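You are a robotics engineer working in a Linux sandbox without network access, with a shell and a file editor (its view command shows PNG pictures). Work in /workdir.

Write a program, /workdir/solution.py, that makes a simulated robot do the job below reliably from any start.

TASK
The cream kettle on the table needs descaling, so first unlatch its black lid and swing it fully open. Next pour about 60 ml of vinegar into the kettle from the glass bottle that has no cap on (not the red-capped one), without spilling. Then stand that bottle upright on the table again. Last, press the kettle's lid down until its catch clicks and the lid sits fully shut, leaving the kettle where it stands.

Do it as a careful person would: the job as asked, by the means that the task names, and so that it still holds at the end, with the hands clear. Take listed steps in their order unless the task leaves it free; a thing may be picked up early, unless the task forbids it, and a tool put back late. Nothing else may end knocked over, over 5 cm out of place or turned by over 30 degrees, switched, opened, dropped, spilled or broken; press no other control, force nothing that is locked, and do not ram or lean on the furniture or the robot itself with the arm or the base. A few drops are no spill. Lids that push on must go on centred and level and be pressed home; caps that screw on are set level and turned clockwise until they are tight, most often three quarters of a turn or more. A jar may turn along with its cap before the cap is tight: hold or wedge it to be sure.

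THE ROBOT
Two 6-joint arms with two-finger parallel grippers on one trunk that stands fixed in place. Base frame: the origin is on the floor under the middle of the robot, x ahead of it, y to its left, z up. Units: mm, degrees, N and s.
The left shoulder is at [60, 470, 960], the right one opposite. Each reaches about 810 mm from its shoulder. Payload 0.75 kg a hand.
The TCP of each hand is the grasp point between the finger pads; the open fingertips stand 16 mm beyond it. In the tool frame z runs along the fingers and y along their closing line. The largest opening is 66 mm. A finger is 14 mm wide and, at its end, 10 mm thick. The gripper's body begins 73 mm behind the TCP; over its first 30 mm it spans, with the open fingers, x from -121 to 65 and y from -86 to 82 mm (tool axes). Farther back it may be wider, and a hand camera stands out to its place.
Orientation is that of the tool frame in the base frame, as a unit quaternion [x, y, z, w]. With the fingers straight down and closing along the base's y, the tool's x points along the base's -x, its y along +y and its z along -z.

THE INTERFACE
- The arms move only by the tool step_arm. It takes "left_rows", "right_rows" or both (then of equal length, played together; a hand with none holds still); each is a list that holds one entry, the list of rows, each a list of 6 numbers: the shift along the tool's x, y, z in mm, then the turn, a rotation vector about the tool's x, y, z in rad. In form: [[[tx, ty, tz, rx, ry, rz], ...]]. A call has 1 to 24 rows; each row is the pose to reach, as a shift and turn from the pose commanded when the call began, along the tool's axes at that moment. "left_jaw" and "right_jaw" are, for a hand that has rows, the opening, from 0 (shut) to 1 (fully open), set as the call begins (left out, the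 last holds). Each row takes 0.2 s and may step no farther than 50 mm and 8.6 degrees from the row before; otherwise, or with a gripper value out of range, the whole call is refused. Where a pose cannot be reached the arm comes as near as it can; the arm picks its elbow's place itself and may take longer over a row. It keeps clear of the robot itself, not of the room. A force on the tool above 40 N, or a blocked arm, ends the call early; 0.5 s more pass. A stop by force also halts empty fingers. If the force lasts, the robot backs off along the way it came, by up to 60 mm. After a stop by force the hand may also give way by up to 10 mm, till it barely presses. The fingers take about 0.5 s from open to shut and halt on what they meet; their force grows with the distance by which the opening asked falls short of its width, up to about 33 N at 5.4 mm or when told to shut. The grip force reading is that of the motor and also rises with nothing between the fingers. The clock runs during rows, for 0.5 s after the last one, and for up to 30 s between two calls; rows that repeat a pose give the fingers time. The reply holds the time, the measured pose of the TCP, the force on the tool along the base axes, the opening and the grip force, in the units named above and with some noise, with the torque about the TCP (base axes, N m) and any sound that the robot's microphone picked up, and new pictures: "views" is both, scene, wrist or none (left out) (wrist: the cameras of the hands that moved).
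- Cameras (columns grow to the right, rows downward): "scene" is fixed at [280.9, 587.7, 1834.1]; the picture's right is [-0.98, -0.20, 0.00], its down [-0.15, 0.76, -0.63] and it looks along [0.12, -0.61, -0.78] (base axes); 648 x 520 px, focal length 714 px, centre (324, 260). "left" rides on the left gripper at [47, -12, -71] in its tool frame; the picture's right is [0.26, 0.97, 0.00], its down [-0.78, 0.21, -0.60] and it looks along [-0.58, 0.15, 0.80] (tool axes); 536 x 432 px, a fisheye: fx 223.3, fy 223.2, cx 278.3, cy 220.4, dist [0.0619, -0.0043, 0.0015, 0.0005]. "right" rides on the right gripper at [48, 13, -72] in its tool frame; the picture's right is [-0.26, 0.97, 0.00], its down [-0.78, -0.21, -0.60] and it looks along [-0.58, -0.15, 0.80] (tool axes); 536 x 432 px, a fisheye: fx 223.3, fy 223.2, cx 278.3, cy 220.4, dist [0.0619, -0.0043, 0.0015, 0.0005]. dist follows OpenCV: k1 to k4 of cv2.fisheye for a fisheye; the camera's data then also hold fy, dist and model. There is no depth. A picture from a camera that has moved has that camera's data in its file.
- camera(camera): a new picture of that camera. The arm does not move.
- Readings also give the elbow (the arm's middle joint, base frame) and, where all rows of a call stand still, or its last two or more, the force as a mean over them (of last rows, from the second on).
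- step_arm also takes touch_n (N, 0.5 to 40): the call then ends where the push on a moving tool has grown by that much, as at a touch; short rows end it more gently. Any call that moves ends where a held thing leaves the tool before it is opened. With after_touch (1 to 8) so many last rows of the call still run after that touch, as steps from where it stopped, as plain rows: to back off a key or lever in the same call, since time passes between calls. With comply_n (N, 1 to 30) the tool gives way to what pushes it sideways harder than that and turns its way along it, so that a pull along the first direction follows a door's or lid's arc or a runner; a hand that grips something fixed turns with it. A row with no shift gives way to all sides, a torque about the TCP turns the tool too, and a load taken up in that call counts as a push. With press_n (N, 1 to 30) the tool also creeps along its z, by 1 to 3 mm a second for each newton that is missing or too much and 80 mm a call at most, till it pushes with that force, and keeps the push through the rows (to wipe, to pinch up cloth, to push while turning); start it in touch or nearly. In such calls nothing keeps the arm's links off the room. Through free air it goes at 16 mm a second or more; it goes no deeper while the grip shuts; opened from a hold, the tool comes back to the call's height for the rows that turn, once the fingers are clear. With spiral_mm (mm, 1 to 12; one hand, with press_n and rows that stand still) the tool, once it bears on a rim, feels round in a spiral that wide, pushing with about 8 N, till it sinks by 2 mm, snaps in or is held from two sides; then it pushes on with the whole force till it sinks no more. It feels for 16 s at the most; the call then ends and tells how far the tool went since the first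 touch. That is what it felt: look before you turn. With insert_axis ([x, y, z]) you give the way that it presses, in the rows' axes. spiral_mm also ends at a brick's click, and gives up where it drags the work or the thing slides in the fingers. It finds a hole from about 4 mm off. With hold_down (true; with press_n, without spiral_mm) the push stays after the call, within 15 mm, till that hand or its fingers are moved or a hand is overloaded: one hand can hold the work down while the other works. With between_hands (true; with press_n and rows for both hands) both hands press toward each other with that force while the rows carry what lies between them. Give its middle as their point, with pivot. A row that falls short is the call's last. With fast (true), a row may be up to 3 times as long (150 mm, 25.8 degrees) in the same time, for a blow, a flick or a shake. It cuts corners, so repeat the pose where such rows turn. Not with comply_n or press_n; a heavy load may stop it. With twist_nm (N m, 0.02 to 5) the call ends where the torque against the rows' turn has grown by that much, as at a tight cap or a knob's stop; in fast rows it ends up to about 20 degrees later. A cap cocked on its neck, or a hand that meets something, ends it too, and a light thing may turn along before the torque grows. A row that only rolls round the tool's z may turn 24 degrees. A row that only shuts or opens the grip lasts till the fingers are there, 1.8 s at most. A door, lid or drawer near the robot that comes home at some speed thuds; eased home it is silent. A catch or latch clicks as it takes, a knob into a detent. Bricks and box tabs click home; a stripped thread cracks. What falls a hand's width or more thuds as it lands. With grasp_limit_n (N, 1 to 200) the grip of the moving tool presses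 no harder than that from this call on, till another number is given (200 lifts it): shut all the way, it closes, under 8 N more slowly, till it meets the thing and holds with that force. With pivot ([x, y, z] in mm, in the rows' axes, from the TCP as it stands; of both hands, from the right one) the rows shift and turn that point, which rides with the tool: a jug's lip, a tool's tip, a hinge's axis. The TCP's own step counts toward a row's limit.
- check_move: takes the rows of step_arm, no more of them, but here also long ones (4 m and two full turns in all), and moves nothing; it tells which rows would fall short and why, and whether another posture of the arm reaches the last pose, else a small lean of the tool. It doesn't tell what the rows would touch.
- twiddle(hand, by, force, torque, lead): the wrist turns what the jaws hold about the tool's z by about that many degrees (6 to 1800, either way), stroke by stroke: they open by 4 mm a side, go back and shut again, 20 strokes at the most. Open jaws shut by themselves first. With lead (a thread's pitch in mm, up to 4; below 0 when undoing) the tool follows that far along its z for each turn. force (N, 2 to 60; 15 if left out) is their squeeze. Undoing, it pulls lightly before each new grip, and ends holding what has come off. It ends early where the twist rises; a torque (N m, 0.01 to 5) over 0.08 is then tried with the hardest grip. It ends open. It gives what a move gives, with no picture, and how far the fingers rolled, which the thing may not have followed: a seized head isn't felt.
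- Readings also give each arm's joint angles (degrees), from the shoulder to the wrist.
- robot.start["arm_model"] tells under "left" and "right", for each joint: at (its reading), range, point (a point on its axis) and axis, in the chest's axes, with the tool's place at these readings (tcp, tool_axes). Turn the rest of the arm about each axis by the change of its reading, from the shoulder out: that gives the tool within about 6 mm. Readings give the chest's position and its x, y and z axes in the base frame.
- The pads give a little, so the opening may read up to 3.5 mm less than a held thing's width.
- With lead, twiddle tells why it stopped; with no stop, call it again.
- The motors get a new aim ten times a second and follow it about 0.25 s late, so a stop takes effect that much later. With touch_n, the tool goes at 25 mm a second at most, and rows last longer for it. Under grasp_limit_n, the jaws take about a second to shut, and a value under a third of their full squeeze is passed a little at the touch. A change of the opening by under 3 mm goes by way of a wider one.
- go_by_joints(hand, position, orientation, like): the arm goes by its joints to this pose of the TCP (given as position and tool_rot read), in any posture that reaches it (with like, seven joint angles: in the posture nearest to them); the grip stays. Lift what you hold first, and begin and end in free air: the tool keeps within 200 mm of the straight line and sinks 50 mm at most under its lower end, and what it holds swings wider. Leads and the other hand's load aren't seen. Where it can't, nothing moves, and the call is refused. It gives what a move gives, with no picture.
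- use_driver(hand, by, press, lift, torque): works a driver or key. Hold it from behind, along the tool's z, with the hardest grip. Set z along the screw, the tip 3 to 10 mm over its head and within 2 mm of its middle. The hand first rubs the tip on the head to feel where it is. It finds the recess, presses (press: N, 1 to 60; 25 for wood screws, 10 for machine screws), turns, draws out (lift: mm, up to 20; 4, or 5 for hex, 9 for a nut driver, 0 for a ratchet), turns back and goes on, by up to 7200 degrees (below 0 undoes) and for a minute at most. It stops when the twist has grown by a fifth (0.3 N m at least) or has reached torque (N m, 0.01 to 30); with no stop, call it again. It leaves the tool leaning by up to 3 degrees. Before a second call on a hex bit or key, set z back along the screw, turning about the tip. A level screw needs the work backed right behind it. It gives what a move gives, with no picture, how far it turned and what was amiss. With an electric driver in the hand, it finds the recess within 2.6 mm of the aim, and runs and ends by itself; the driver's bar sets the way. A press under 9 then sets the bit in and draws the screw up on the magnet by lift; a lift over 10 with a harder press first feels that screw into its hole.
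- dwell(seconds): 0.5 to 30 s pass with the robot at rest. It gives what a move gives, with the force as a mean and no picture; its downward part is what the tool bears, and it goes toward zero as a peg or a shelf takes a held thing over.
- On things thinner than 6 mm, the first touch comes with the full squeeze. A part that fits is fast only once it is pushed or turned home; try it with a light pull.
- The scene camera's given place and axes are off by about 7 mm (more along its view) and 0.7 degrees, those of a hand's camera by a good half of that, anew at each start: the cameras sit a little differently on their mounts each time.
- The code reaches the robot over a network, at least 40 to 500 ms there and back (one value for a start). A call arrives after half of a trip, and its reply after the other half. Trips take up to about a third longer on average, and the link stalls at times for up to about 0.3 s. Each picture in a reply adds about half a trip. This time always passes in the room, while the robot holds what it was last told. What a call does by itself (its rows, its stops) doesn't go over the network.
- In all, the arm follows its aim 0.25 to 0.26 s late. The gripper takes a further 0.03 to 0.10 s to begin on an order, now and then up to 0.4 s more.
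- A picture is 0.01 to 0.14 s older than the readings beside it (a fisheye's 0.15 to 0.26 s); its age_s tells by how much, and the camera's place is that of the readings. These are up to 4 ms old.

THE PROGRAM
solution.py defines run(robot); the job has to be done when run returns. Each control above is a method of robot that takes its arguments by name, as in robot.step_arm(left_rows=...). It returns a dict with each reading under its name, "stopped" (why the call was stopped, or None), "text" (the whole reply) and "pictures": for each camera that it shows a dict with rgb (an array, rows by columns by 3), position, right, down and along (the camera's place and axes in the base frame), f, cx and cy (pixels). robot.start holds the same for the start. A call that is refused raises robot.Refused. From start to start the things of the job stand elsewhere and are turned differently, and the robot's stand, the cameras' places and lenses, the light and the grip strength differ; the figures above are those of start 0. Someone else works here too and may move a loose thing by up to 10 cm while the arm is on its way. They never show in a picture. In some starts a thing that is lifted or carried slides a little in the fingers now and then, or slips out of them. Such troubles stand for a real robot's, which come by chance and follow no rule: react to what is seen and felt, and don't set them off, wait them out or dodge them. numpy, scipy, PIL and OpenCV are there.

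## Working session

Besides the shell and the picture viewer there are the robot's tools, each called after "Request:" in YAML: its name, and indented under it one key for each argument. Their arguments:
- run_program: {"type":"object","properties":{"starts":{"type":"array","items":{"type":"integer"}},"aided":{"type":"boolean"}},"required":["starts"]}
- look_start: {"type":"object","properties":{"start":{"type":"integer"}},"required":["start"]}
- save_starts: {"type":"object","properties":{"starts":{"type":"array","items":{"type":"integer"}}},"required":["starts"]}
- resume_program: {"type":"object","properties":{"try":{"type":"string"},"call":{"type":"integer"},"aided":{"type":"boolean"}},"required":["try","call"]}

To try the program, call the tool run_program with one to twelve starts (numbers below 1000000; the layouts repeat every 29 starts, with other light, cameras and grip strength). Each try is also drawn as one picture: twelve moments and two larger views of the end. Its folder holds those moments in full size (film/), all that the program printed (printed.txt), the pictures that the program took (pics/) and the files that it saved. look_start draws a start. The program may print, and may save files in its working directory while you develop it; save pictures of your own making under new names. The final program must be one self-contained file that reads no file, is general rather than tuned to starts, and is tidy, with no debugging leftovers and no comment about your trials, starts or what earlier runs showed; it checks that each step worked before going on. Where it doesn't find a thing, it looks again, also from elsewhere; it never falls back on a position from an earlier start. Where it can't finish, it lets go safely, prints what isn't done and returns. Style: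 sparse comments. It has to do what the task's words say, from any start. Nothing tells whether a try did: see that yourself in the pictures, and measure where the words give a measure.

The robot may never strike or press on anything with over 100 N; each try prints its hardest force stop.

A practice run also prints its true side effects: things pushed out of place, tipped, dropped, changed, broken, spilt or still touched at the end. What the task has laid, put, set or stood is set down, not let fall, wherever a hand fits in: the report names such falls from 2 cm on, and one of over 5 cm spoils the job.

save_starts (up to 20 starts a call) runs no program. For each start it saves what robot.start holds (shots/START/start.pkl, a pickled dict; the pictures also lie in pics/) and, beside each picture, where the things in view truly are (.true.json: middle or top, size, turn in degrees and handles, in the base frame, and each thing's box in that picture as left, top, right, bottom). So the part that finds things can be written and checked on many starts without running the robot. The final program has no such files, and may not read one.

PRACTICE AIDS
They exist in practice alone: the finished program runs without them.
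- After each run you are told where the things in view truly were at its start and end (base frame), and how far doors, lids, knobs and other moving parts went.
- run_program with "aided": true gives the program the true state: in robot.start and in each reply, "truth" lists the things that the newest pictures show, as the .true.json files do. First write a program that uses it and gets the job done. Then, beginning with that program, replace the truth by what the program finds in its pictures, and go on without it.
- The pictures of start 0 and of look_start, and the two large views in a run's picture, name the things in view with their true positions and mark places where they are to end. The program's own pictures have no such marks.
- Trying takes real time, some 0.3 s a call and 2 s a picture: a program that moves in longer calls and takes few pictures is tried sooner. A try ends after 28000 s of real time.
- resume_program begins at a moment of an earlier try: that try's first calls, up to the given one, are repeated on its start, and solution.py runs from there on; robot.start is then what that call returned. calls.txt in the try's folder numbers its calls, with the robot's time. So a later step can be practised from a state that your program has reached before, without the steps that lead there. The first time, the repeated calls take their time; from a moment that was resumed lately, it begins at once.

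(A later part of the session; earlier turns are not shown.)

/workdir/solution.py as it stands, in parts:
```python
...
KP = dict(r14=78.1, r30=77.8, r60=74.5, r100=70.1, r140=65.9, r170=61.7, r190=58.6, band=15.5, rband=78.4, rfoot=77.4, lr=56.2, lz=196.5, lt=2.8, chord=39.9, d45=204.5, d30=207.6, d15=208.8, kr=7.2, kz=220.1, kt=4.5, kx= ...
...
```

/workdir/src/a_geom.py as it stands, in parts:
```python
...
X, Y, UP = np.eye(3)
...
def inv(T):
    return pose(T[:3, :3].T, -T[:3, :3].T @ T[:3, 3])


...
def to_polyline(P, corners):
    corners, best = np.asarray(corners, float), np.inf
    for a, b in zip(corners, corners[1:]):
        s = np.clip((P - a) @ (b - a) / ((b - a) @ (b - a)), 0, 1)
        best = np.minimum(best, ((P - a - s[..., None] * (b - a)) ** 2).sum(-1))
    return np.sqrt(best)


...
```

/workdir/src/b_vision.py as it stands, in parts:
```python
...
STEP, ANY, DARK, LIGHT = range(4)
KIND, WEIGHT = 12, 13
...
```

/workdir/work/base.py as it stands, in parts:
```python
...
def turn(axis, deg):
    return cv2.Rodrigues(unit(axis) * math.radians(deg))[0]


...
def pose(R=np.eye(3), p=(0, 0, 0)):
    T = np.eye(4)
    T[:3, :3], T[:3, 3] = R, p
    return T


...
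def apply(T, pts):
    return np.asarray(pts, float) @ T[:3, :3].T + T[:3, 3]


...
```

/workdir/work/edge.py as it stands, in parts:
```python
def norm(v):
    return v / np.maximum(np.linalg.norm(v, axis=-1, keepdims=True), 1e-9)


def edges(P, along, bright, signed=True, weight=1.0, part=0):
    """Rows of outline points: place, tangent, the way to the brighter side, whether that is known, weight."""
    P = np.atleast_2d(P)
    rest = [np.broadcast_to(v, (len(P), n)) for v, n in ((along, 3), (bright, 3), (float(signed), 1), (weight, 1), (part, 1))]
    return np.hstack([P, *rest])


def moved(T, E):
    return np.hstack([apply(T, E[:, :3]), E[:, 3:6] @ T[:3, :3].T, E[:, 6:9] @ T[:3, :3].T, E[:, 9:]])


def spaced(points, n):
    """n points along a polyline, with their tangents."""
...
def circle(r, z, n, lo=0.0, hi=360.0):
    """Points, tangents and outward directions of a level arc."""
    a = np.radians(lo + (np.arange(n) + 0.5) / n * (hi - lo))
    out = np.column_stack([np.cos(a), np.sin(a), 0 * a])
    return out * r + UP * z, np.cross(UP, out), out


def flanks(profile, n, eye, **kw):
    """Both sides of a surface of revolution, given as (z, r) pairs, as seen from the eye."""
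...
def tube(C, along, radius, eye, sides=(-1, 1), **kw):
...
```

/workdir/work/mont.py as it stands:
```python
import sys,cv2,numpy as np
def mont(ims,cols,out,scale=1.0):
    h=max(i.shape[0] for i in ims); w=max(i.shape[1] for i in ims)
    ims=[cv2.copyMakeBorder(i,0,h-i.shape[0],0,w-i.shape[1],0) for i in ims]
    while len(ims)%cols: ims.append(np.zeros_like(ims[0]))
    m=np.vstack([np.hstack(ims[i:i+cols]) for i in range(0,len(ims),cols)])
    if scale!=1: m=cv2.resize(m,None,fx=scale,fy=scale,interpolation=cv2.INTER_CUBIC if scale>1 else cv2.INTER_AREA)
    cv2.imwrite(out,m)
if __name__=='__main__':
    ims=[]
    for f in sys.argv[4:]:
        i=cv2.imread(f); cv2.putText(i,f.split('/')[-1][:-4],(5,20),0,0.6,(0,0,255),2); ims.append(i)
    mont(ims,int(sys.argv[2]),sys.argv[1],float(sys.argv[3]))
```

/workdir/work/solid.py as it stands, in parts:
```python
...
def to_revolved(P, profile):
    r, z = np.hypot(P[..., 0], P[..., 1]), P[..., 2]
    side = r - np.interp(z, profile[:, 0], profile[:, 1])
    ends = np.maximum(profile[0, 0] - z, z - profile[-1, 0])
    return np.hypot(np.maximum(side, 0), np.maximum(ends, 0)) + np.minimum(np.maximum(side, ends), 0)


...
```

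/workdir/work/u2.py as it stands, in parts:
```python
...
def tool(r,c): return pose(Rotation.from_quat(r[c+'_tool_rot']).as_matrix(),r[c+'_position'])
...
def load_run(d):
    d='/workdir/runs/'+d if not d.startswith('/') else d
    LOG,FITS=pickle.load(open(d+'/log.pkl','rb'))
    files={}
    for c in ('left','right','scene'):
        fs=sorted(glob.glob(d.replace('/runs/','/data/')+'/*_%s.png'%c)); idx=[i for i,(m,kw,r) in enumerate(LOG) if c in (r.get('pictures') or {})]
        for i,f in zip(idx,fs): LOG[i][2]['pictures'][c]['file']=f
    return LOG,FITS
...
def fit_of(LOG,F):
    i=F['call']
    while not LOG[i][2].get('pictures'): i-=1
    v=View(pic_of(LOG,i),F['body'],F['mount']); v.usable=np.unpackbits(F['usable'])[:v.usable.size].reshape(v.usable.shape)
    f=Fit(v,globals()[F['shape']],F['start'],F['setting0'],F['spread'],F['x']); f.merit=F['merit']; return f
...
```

View /tmp/a.png

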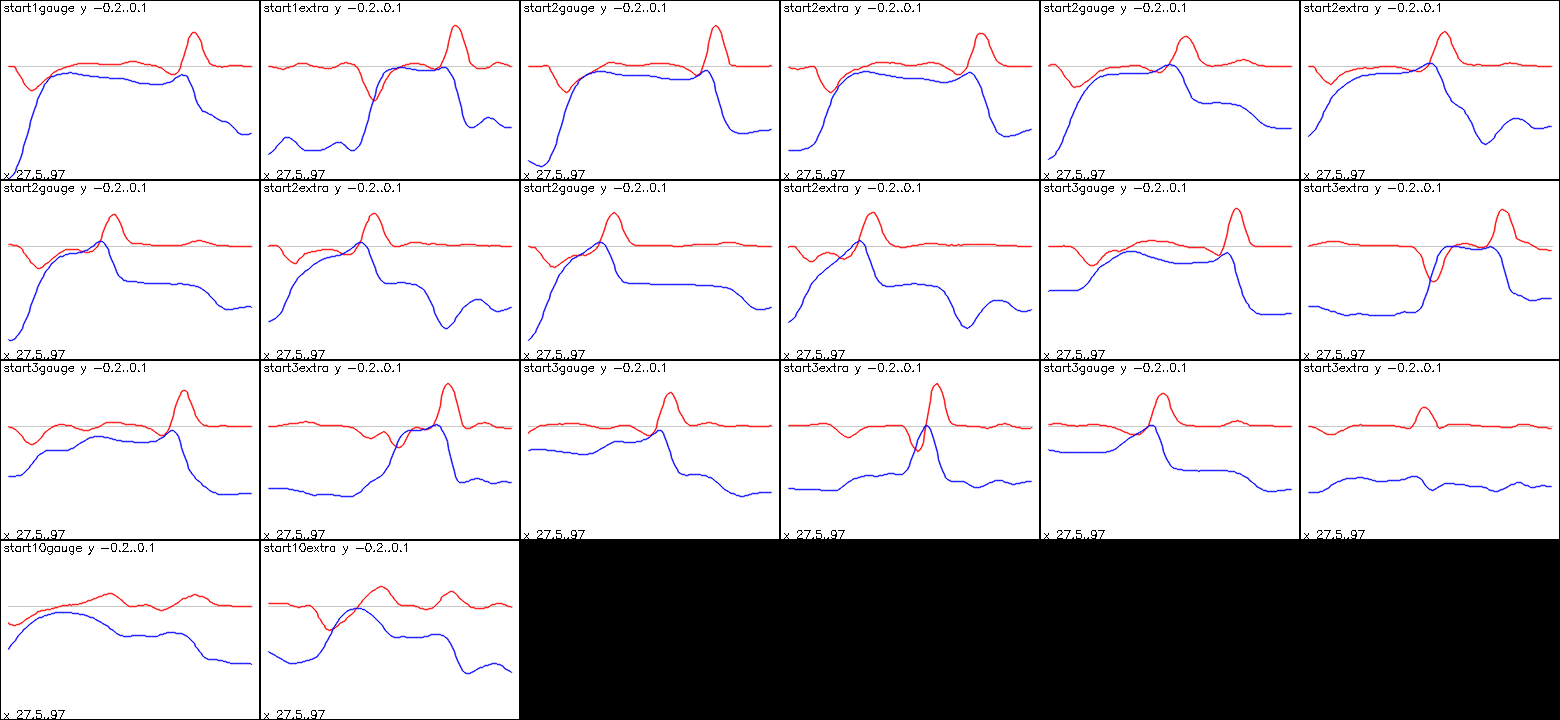

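```bash
cd /workdir/work; grep -h "pour plan" ../runs/012_start*/printed.txt | cut -c1-150; python3 - <<'E'
from u2 import *
LOG,FITS=load_run('012_start1')
F=[F for F in FITS if F['tag']=='load'][0]; f=fit_of(LOG,F); load=f.held
for i,(m,kw,r) in enumerate(LOG):
    t=[t for t in r.get('truth') or [] if t['name']=='vinegar bottle']
    if 'right_position' in r: T=tool(r,'right'); op=r['right_opening']
    if t and i>55:
        B=T@load; print(i,m,kw.get('camera'),op,'read tilt',round(math.degrees(math.acos(B[2,2])),1),'true',t[0]['tilt'],t[0]['yaw'],'centre err in tool',(T[:3,:3].T@(np.array(t[0]['centre'])-apply(B,[0,0,91]))).round(1))
E
ls ../runs/012_start1/film
```

```text
#66 142s pour plan 31.862179886158735 (270, -105, 320) 3.796589308241308
#63 150s pour plan 19.77703457727017 (180, -90, 280) 4.665331570243833
#61 120s pour plan 9.632776659409734 (220, 105, 250) 2.5602662951667083
#64 128s pour plan 8.869954778597906 (90, -105, 240) 9.140993884132174
56 step_arm None 66.0 read tilt 2.9 true 0 135.0 centre err in tool [ 9.  -0.1  7.5]
57 step_arm None 57.5 read tilt 2.8 true 0 135.0 centre err in tool [ 8.9 -0.3  7.6]
58 camera right 57.5 read tilt 2.8 true 0 135.0 centre err in tool [ 8.9 -0.3  7.6]
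59 step_arm None 57.5 read tilt 1.6 true 1 136.0 centre err in tool [ 8.7 -1.2  8.2]
60 step_arm None 57.5 read tilt 0.3 true 2 166.0 centre err in tool [  7.8 -10.9   5.8]
61 step_arm None 57.5 read tilt 0.2 true 2 166.0 centre err in tool [  7.2 -11.6   6. ]
62 camera right 57.5 read tilt 0.2 true 2 166.0 centre err in tool [  7.2 -11.6   6. ]
63 camera left 57.5 read tilt 0.2 true 2 166.0 centre err in tool [  7.2 -11.6   6. ]
64 step_arm None 57.5 read tilt 0.5 true 2 166.0 centre err in tool [  7.9 -11.6   5. ]
65 camera left 57.5 read tilt 0.5 true 2 166.0 centre err in tool [  7.9 -11.6   5. ]
66 step_arm None 57.5 read tilt 0.8 true 2 166.0 centre err in tool [  8.1 -11.5   5.4]
67 step_arm None 57.5 read tilt 0.9 true 2 166.0 centre err in tool [  7.8 -11.9   5.7]
68 step_arm None 57.5 read tilt 0.9 true 2 166.0 centre err in tool [  8.  -11.9   5.7]
69 camera left 57.5 read tilt 0.9 true 2 166.0 centre err in tool [  8.  -11.9   5.7]
70 step_arm None 57.5 read tilt 0.2 true 1 152.0 centre err in tool [  4.  -12.3   5.7]
71 camera left 57.5 read tilt 0.2 true 1 152.0 centre err in tool [  5.1 -11.4   5.4]
72 step_arm None 57.5 read tilt 1.4 true 0 149.0 centre err in tool [  3.9 -12.4   5.4]
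73 step_arm None 57.5 read tilt 30.0 true 29 147.0 centre err in tool [  2.4 -12.7   5.2]
74 step_arm None 57.5 read tilt 55.0 true 54 140.0 centre err in tool [  0.6 -11.3   4.7]
75 camera left 57.5 read tilt 55.0 true 54 140.0 centre err in tool [  0.6 -11.3   4.7]
76 step_arm None 57.5 read tilt 71.6 true 70 127.0 centre err in tool [ -0.7 -10.5   5. ]
77 step_arm None 57.5 read tilt 76.7 true 76 119.0 centre err in tool [ -0.4 -10.8   4.4]
78 camera left 57.5 read tilt 76.7 true 76 119.0 centre err in tool [ -0.4 -10.8   4.4]
79 step_arm None 57.5 read tilt 77.0 true 76 117.0 centre err in tool [ -1.4 -10.5   4.5]
80 step_arm None 57.5 read tilt 83.0 true 82 102.0 centre err in tool [-1.  -9.7  4.7]
81 camera left 57.5 read tilt 83.0 true 82 102.0 centre err in tool [-1.  -9.7  4.7]
82 dwell None 57.5 read tilt 83.1 true 82 102.0 centre err in tool [-1.  -9.8  4.2]
83 camera left 57.5 read tilt 83.1 true 82 102.0 centre err in tool [-1.  -9.8  4.2]
84 step_arm None 57.5 read tilt 74.0 true 73 124.0 centre err in tool [ -1.1 -10.2   4.4]
85 step_arm None 57.5 read tilt 2.8 true 2 146.0 centre err in tool [  3.  -11.9   6.3]
86 step_arm None 57.5 read tilt 5.0 true 5 148.0 centre err in tool [  4.4 -11.    5.9]
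87 step_arm None 57.5 read tilt 4.0 true 16 149.0 centre err in tool [  4.8 -11.8   5.7]
88 step_arm None 57.5 read tilt 3.7 true 22 150.0 centre err in tool [  5.6 -11.4   5.3]
89 camera scene 57.5 read tilt 3.7 true 23 150.0 centre err in tool [  5.6 -11.4   5.3]
90 step_arm None 57.4 read tilt 3.9 true 25 150.0 centre err in tool [  6.1 -11.1   5.3]
91 camera left 57.4 read tilt 3.9 true 25 150.0 centre err in tool [  6.1 -11.1   5.3]
92 step_arm None 57.4 read tilt 2.3 true 23 155.0 centre err in tool [  6.8 -11.9   4.7]
93 step_arm None 57.4 read tilt 4.0 true 25 148.0 centre err in tool [  4.6 -11.8   5.6]
94 step_arm None 57.4 read tilt 29.8 true 31 148.0 centre err in tool [  2.  -12.4   4.8]
95 step_arm None 57.4 read tilt 55.0 true 52 144.0 centre err in tool [  0.8 -11.4   5. ]
96 step_arm None 57.4 read tilt 71.6 true 67 134.0 centre err in tool [  0.4 -11.1   3.9]
97 step_arm None 57.4 read tilt 76.6 true 71 128.0 centre err in tool [  0.4 -10.2   4.2]
98 step_arm None 57.4 read tilt 82.6 true 77 115.0 centre err in tool [  0.8 -10.6   3.9]
99 camera left 57.4 read tilt 82.6 true 77 115.0 centre err in tool [  0.8 -10.6   3.9]
100 dwell None 57.4 read tilt 82.7 true 77 115.0 centre err in tool [  0.  -10.1   4.3]
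101 camera left 57.4 read tilt 82.7 true 77 115.0 centre err in tool [  0.  -10.1   4.3]
102 step_arm None 57.4 read tilt 73.9 true 69 132.0 centre err in tool [  0.7 -10.1   4.2]
103 step_arm None 57.4 read tilt 2.1 true 23 148.0 centre err in tool [  5.  -11.9   5.7]
104 step_arm None 57.4 read tilt 3.0 true 24 151.0 centre err in tool [  5.5 -12.1   5.2]
105 step_arm None 57.1 read tilt 3.0 true 37 153.0 centre err in tool [  7.3 -11.8   4. ]
106 camera scene 57.1 read tilt 3.0 true 37 153.0 centre err in tool [  7.3 -11.8   4. ]
107 step_arm None 57.0 read tilt 2.6 true 34 153.0 centre err in tool [  6.7 -11.7   4.2]
108 camera left 57.0 read tilt 2.6 true 34 153.0 centre err in tool [  6.7 -11.7   4.2]
109 step_arm None 57.0 read tilt 0.8 true 31 158.0 centre err in tool [  8.  -11.9   4.1]
110 step_arm None 57.0 read tilt 2.5 true 35 151.0 centre err in tool [  5.8 -11.7   4.4]
111 step_arm None 57.0 read tilt 29.7 true 36 151.0 centre err in tool [  3.3 -12.5   4.1]
112 step_arm None 57.0 read tilt 54.5 true 52 148.0 centre err in tool [  2.1 -11.9   3.4]
113 step_arm None 57.0 read tilt 71.4 true 65 142.0 centre err in tool [  2.4 -11.6   3.1]
114 step_arm None 57.0 read tilt 76.4 true 69 138.0 centre err in tool [  1.9 -10.2   3.8]
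115 step_arm None 57.0 read tilt 83.3 true 75 130.0 centre err in tool [ 2.2 -9.5  3.2]
116 camera left 57.0 read tilt 83.3 true 75 130.0 centre err in tool [ 2.2 -9.5  3.2]
117 dwell None 57.0 read tilt 83.4 true 76 131.0 centre err in tool [ 1.5 -9.9  3.2]
118 camera left 57.0 read tilt 83.4 true 76 131.0 centre err in tool [ 1.5 -9.9  3.2]
119 step_arm None 57.0 read tilt 73.9 true 68 141.0 centre err in tool [  1.9 -10.2   3.5]
120 step_arm None 57.0 read tilt 2.7 true 34 150.0 centre err in tool [  6.1 -12.2   4.2]
121 step_arm None 57.0 read tilt 2.3 true 34 152.0 centre err in tool [  6.7 -11.4   4.5]
122 step_arm None 57.0 read tilt 2.4 true 34 152.0 centre err in tool [  6.6 -11.1   4.1]
123 step_arm None 57.0 read tilt 2.4 true 34 152.0 centre err in tool [  6.7 -11.2   4. ]
00_0s.png
01_34s.png
02_48s.png
03_69s.png
04_92s.png
05_116s.png
06_136s.png
07_178s.png
08_206s.png
09_249s.png
10_271s.png
11_307s.png
```

```bash
cd /workdir/work; cp -r ../src ../src_old; python3 - <<'E'
from u2 import *
Kettle.outline(np.array([300.,0,400]),0); print(Kettle.bar[:,[0,2]].round(1).tolist())
from scipy.interpolate import PchipInterpolator
p=KP; f=PchipInterpolator([-180, -55, -42, -26, -12, 0, 12, 26, 42, 55, 180], [p['rim'], p['rim'], p['s45'], p['s30'], p['s15'], p['sx'], p['s15'], p['s30'], p['s45'], p['rim'], p['rim']])
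a=[0,3,6,12,18,26,34,42,55,180]; print(f(a).round(1).tolist()); x=np.arange(0,60,2.); print(np.abs(np.interp(x,a,f(a))-f(x)).max())
E
cat > ../src/c_shapes.py <<'E'


# ---- The things, each in its own frame with the origin on the table ----

TABLE = 820.0
HINGE, KNOB, OPEN = np.array([58.0, 0, 199.0]), np.array([-14.5, 0, 220.5]), 82.0


def lid_frame(deg):
    return pose(p=HINGE) @ pose(turn(Y, deg)) @ pose(p=-HINGE)


def facing(E, eye):
    return np.sum(norm(E[:, :2]) * norm(eye - E[:, :3])[:, :2], 1)


class Kettle:
    """x points to the handle; the setting is the lid's angle."""
    name, contrast = 'kettle', 0.2
    wall = np.array([[16, 78.1], [30, 77.8], [60, 74.5], [100, 70.1], [140, 65.9], [170, 61.7], [190, 58.6]])
    dome = np.array([[199.3, 56.2], [204.5, 45], [207.6, 30], [208.8, 15]])
    handle = np.insert(HANDLE, 1, 0, axis=1)
    knob = np.array([-13.8, 0, 0])

    @classmethod
    def marks(cls, eye):
        """The black foot and the water gauge."""
        band, t, out = circle(78.4, 15.5, 44)
        z = np.linspace(39.3, 137.2, 7)
        r = np.interp(z, *cls.wall.T) + 0.5
        gauge = []
        for s, end in ((-1, 33.3), (1, 143.2)):
            P = np.column_stack([np.sqrt(r * r - 12.2 ** 2), 0 * z + s * 12.2, z])
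            gauge += [edges(P, norm(np.gradient(P, axis=0)), s * Y),
                      edges(*circle(np.interp(end, *cls.wall.T) + 0.5, end, 2, -5, 5)[:2], UP * s)]
        E = np.vstack([edges(band, t, UP - 0.3 * out), edges(circle(77.4, 0, 44)[0], t, 0.3 * out - UP),
                       moved(pose(turn(UP, -102.4)), np.vstack(gauge))])
        E[:, WEIGHT] *= facing(E, eye) > -0.05 - 0.1 * (E[:, 2] > 5)
        return E

    @classmethod
    def body(cls, eye, deg):
        sides = flanks(cls.wall, 14, eye, kind=ANY)
        sides[:, WEIGHT] *= (sides[:, 2] < 150) | (sides[:, 0] > -40)
        a = np.linspace(-180, 180, 181)
        r = np.interp(np.abs(a), [0, 3, 6, 12, 18, 26, 34, 42, 55], SPOUT)
        rim = np.column_stack([-r * np.cos(np.radians(a)), r * np.sin(np.radians(a)), 189.8 + 0.187 * (r - 58.9)])
        lip = edges(*spaced(rim, 48), kind=ANY, weight=0.6)
        lip[:, WEIGHT] *= lip[:, 0] < (50 if deg > 10 else -36)
        return np.vstack([sides, tube(*spaced(cls.handle, 24), 11.1, eye), lip])

    @classmethod
    def lid(cls, eye):
        """The plate and the knob, in the lid's frame."""
        top = flanks(cls.dome, 8, eye)
        top[:, WEIGHT] *= top[:, 0] > -39.9
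        plate = np.vstack([tube(*circle(56.2, 196.5, 36, -135.2, 135.2)[:2], 2.8, eye), top,
                           tube(*spaced([[-39.9, -39.6, 196.5], [-39.9, 39.6, 196.5]], 9), 2.8, eye)])
        head = np.vstack([tube(*circle(7.2, 220.1, 14)[:2], 4.5, eye - cls.knob, kind=ANY),
                          flanks([[212, 5.2], [217, 5.2]], 2, eye - cls.knob)])
        return plate, moved(pose(p=cls.knob), head)

    @classmethod
    def outline(cls, eye, deg):
        L, marks = lid_frame(deg), cls.marks(eye)
        plate, head = cls.lid(apply(inv(L), eye))
        lid = np.vstack([plate, head])
        lid[:, 9:12] = np.cross(Y, lid[:, :3] - HINGE) * math.pi / 180
        E, heads = np.vstack([marks, cls.body(eye, deg), moved(L, lid)]), slice(-len(head), None)

        # Along each line of sight: drop the edges that are hidden, or black on black.
        start = E[:, :3] + 1.5 * norm(E[:, 6:9])
        start[:len(marks)] = marks[:, :3] + 2 * norm(marks[:, :3] * [1, 1, 0])
        t = np.r_[np.arange(-120, -10, 5), np.arange(-10, 10, 2), np.arange(10, 160, 5)]
        Q = start[:, None] + t[:, None] * norm(eye - start)[:, None]
        cream = to_revolved(Q, np.vstack([[0, 76.4], cls.wall, [193, 57]])) < -0.5
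        cream &= (Q[..., 2] < 150) | (np.hypot(Q[..., 0], Q[..., 1]) > 53)
        P = apply(inv(L), Q)
        black = (to_revolved(P, np.vstack([[193.7, 56.2], [196.5, 59], cls.dome])) < 0) & (P[..., 0] > -42.7)
        black |= to_polyline(Q, np.vstack([[55, 0, 180], cls.handle[1:-1], [72, 0, 38]])) < 10.1
        black |= to_polyline(Q, [HINGE - 15 * Y, HINGE + 15 * Y]) < 5
        cap = np.hypot(np.maximum(np.hypot(P[..., 0] - cls.knob[0], P[..., 1]) - 7.2, 0), P[..., 2] - 220.1) < 4.5
        behind = (black | cap)[:, t < 0] & (np.cumsum(cream[:, t < 0][:, ::-1], 1)[:, ::-1] == 0)
        behind[:len(marks)], behind[heads] = False, cap[heads, t < 0]
        E[heads, WEIGHT] *= np.where(black[heads].any(1), 0.5, 1)
        E[:, WEIGHT] *= ~(cream | black | cap)[:, t >= 0].any(1) & ~behind.any(1)
        return E


class Bottle:
    """The setting is the height of the vinegar; below zero, the vinegar is left out."""
    name, contrast, bore = 'bottle', 0.07, 26.9
    wall = [[4, 28.2], [103.6, 28.2], [120, 23.9], [135, 18.2], [150, 13.4], [160, 13.2]]

    @classmethod
    def outline(cls, eye, level):
        sides = [flanks(cls.wall, 22, eye, kind=ANY, weight=0.7),
                 flanks([[168, 13.1], [181, 13.1]], 2, eye, kind=ANY, weight=0.7)]
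        lip = edges(*circle(13.1, 183, 16)[:2], kind=DARK if eye[2] > 230 else ANY)
        ring = edges(*circle(15.4, 166.8, 20)[:2], kind=LIGHT if eye[2] > 230 else ANY, weight=1.5)
        foot = edges(*circle(27.3, 1.3, 24)[:2], kind=ANY, weight=0.7)
        surface = edges(*circle(cls.bore, level, 32))
        surface[:, 9:12] = UP
        ring[:, WEIGHT] *= facing(ring, eye) > -0.3
        foot[:, WEIGHT] *= facing(foot, eye) > 0
        surface[:, WEIGHT] *= level > 0 and norm(eye - UP * level)[2] > 0.15
        return np.vstack(sides + [lip, ring, foot, surface])


E
sed -n '/^# ---- The hands/,$p' ../src_old/c_shapes.py >> ../src/c_shapes.py
```

```text
[[66.0, 179.4], [100.3, 177.4], [111.0, 175.0], [117.8, 169.2], [120.5, 160.1], [126.0, 77.4], [124.7, 62.2], [118.4, 51.2], [107.1, 44.6], [84.0, 37.1]]
[80.1, 79.0, 76.2, 70.0, 64.9, 59.9, 58.1, 57.4, 58.9, 58.9]
0.5925929617983314
```

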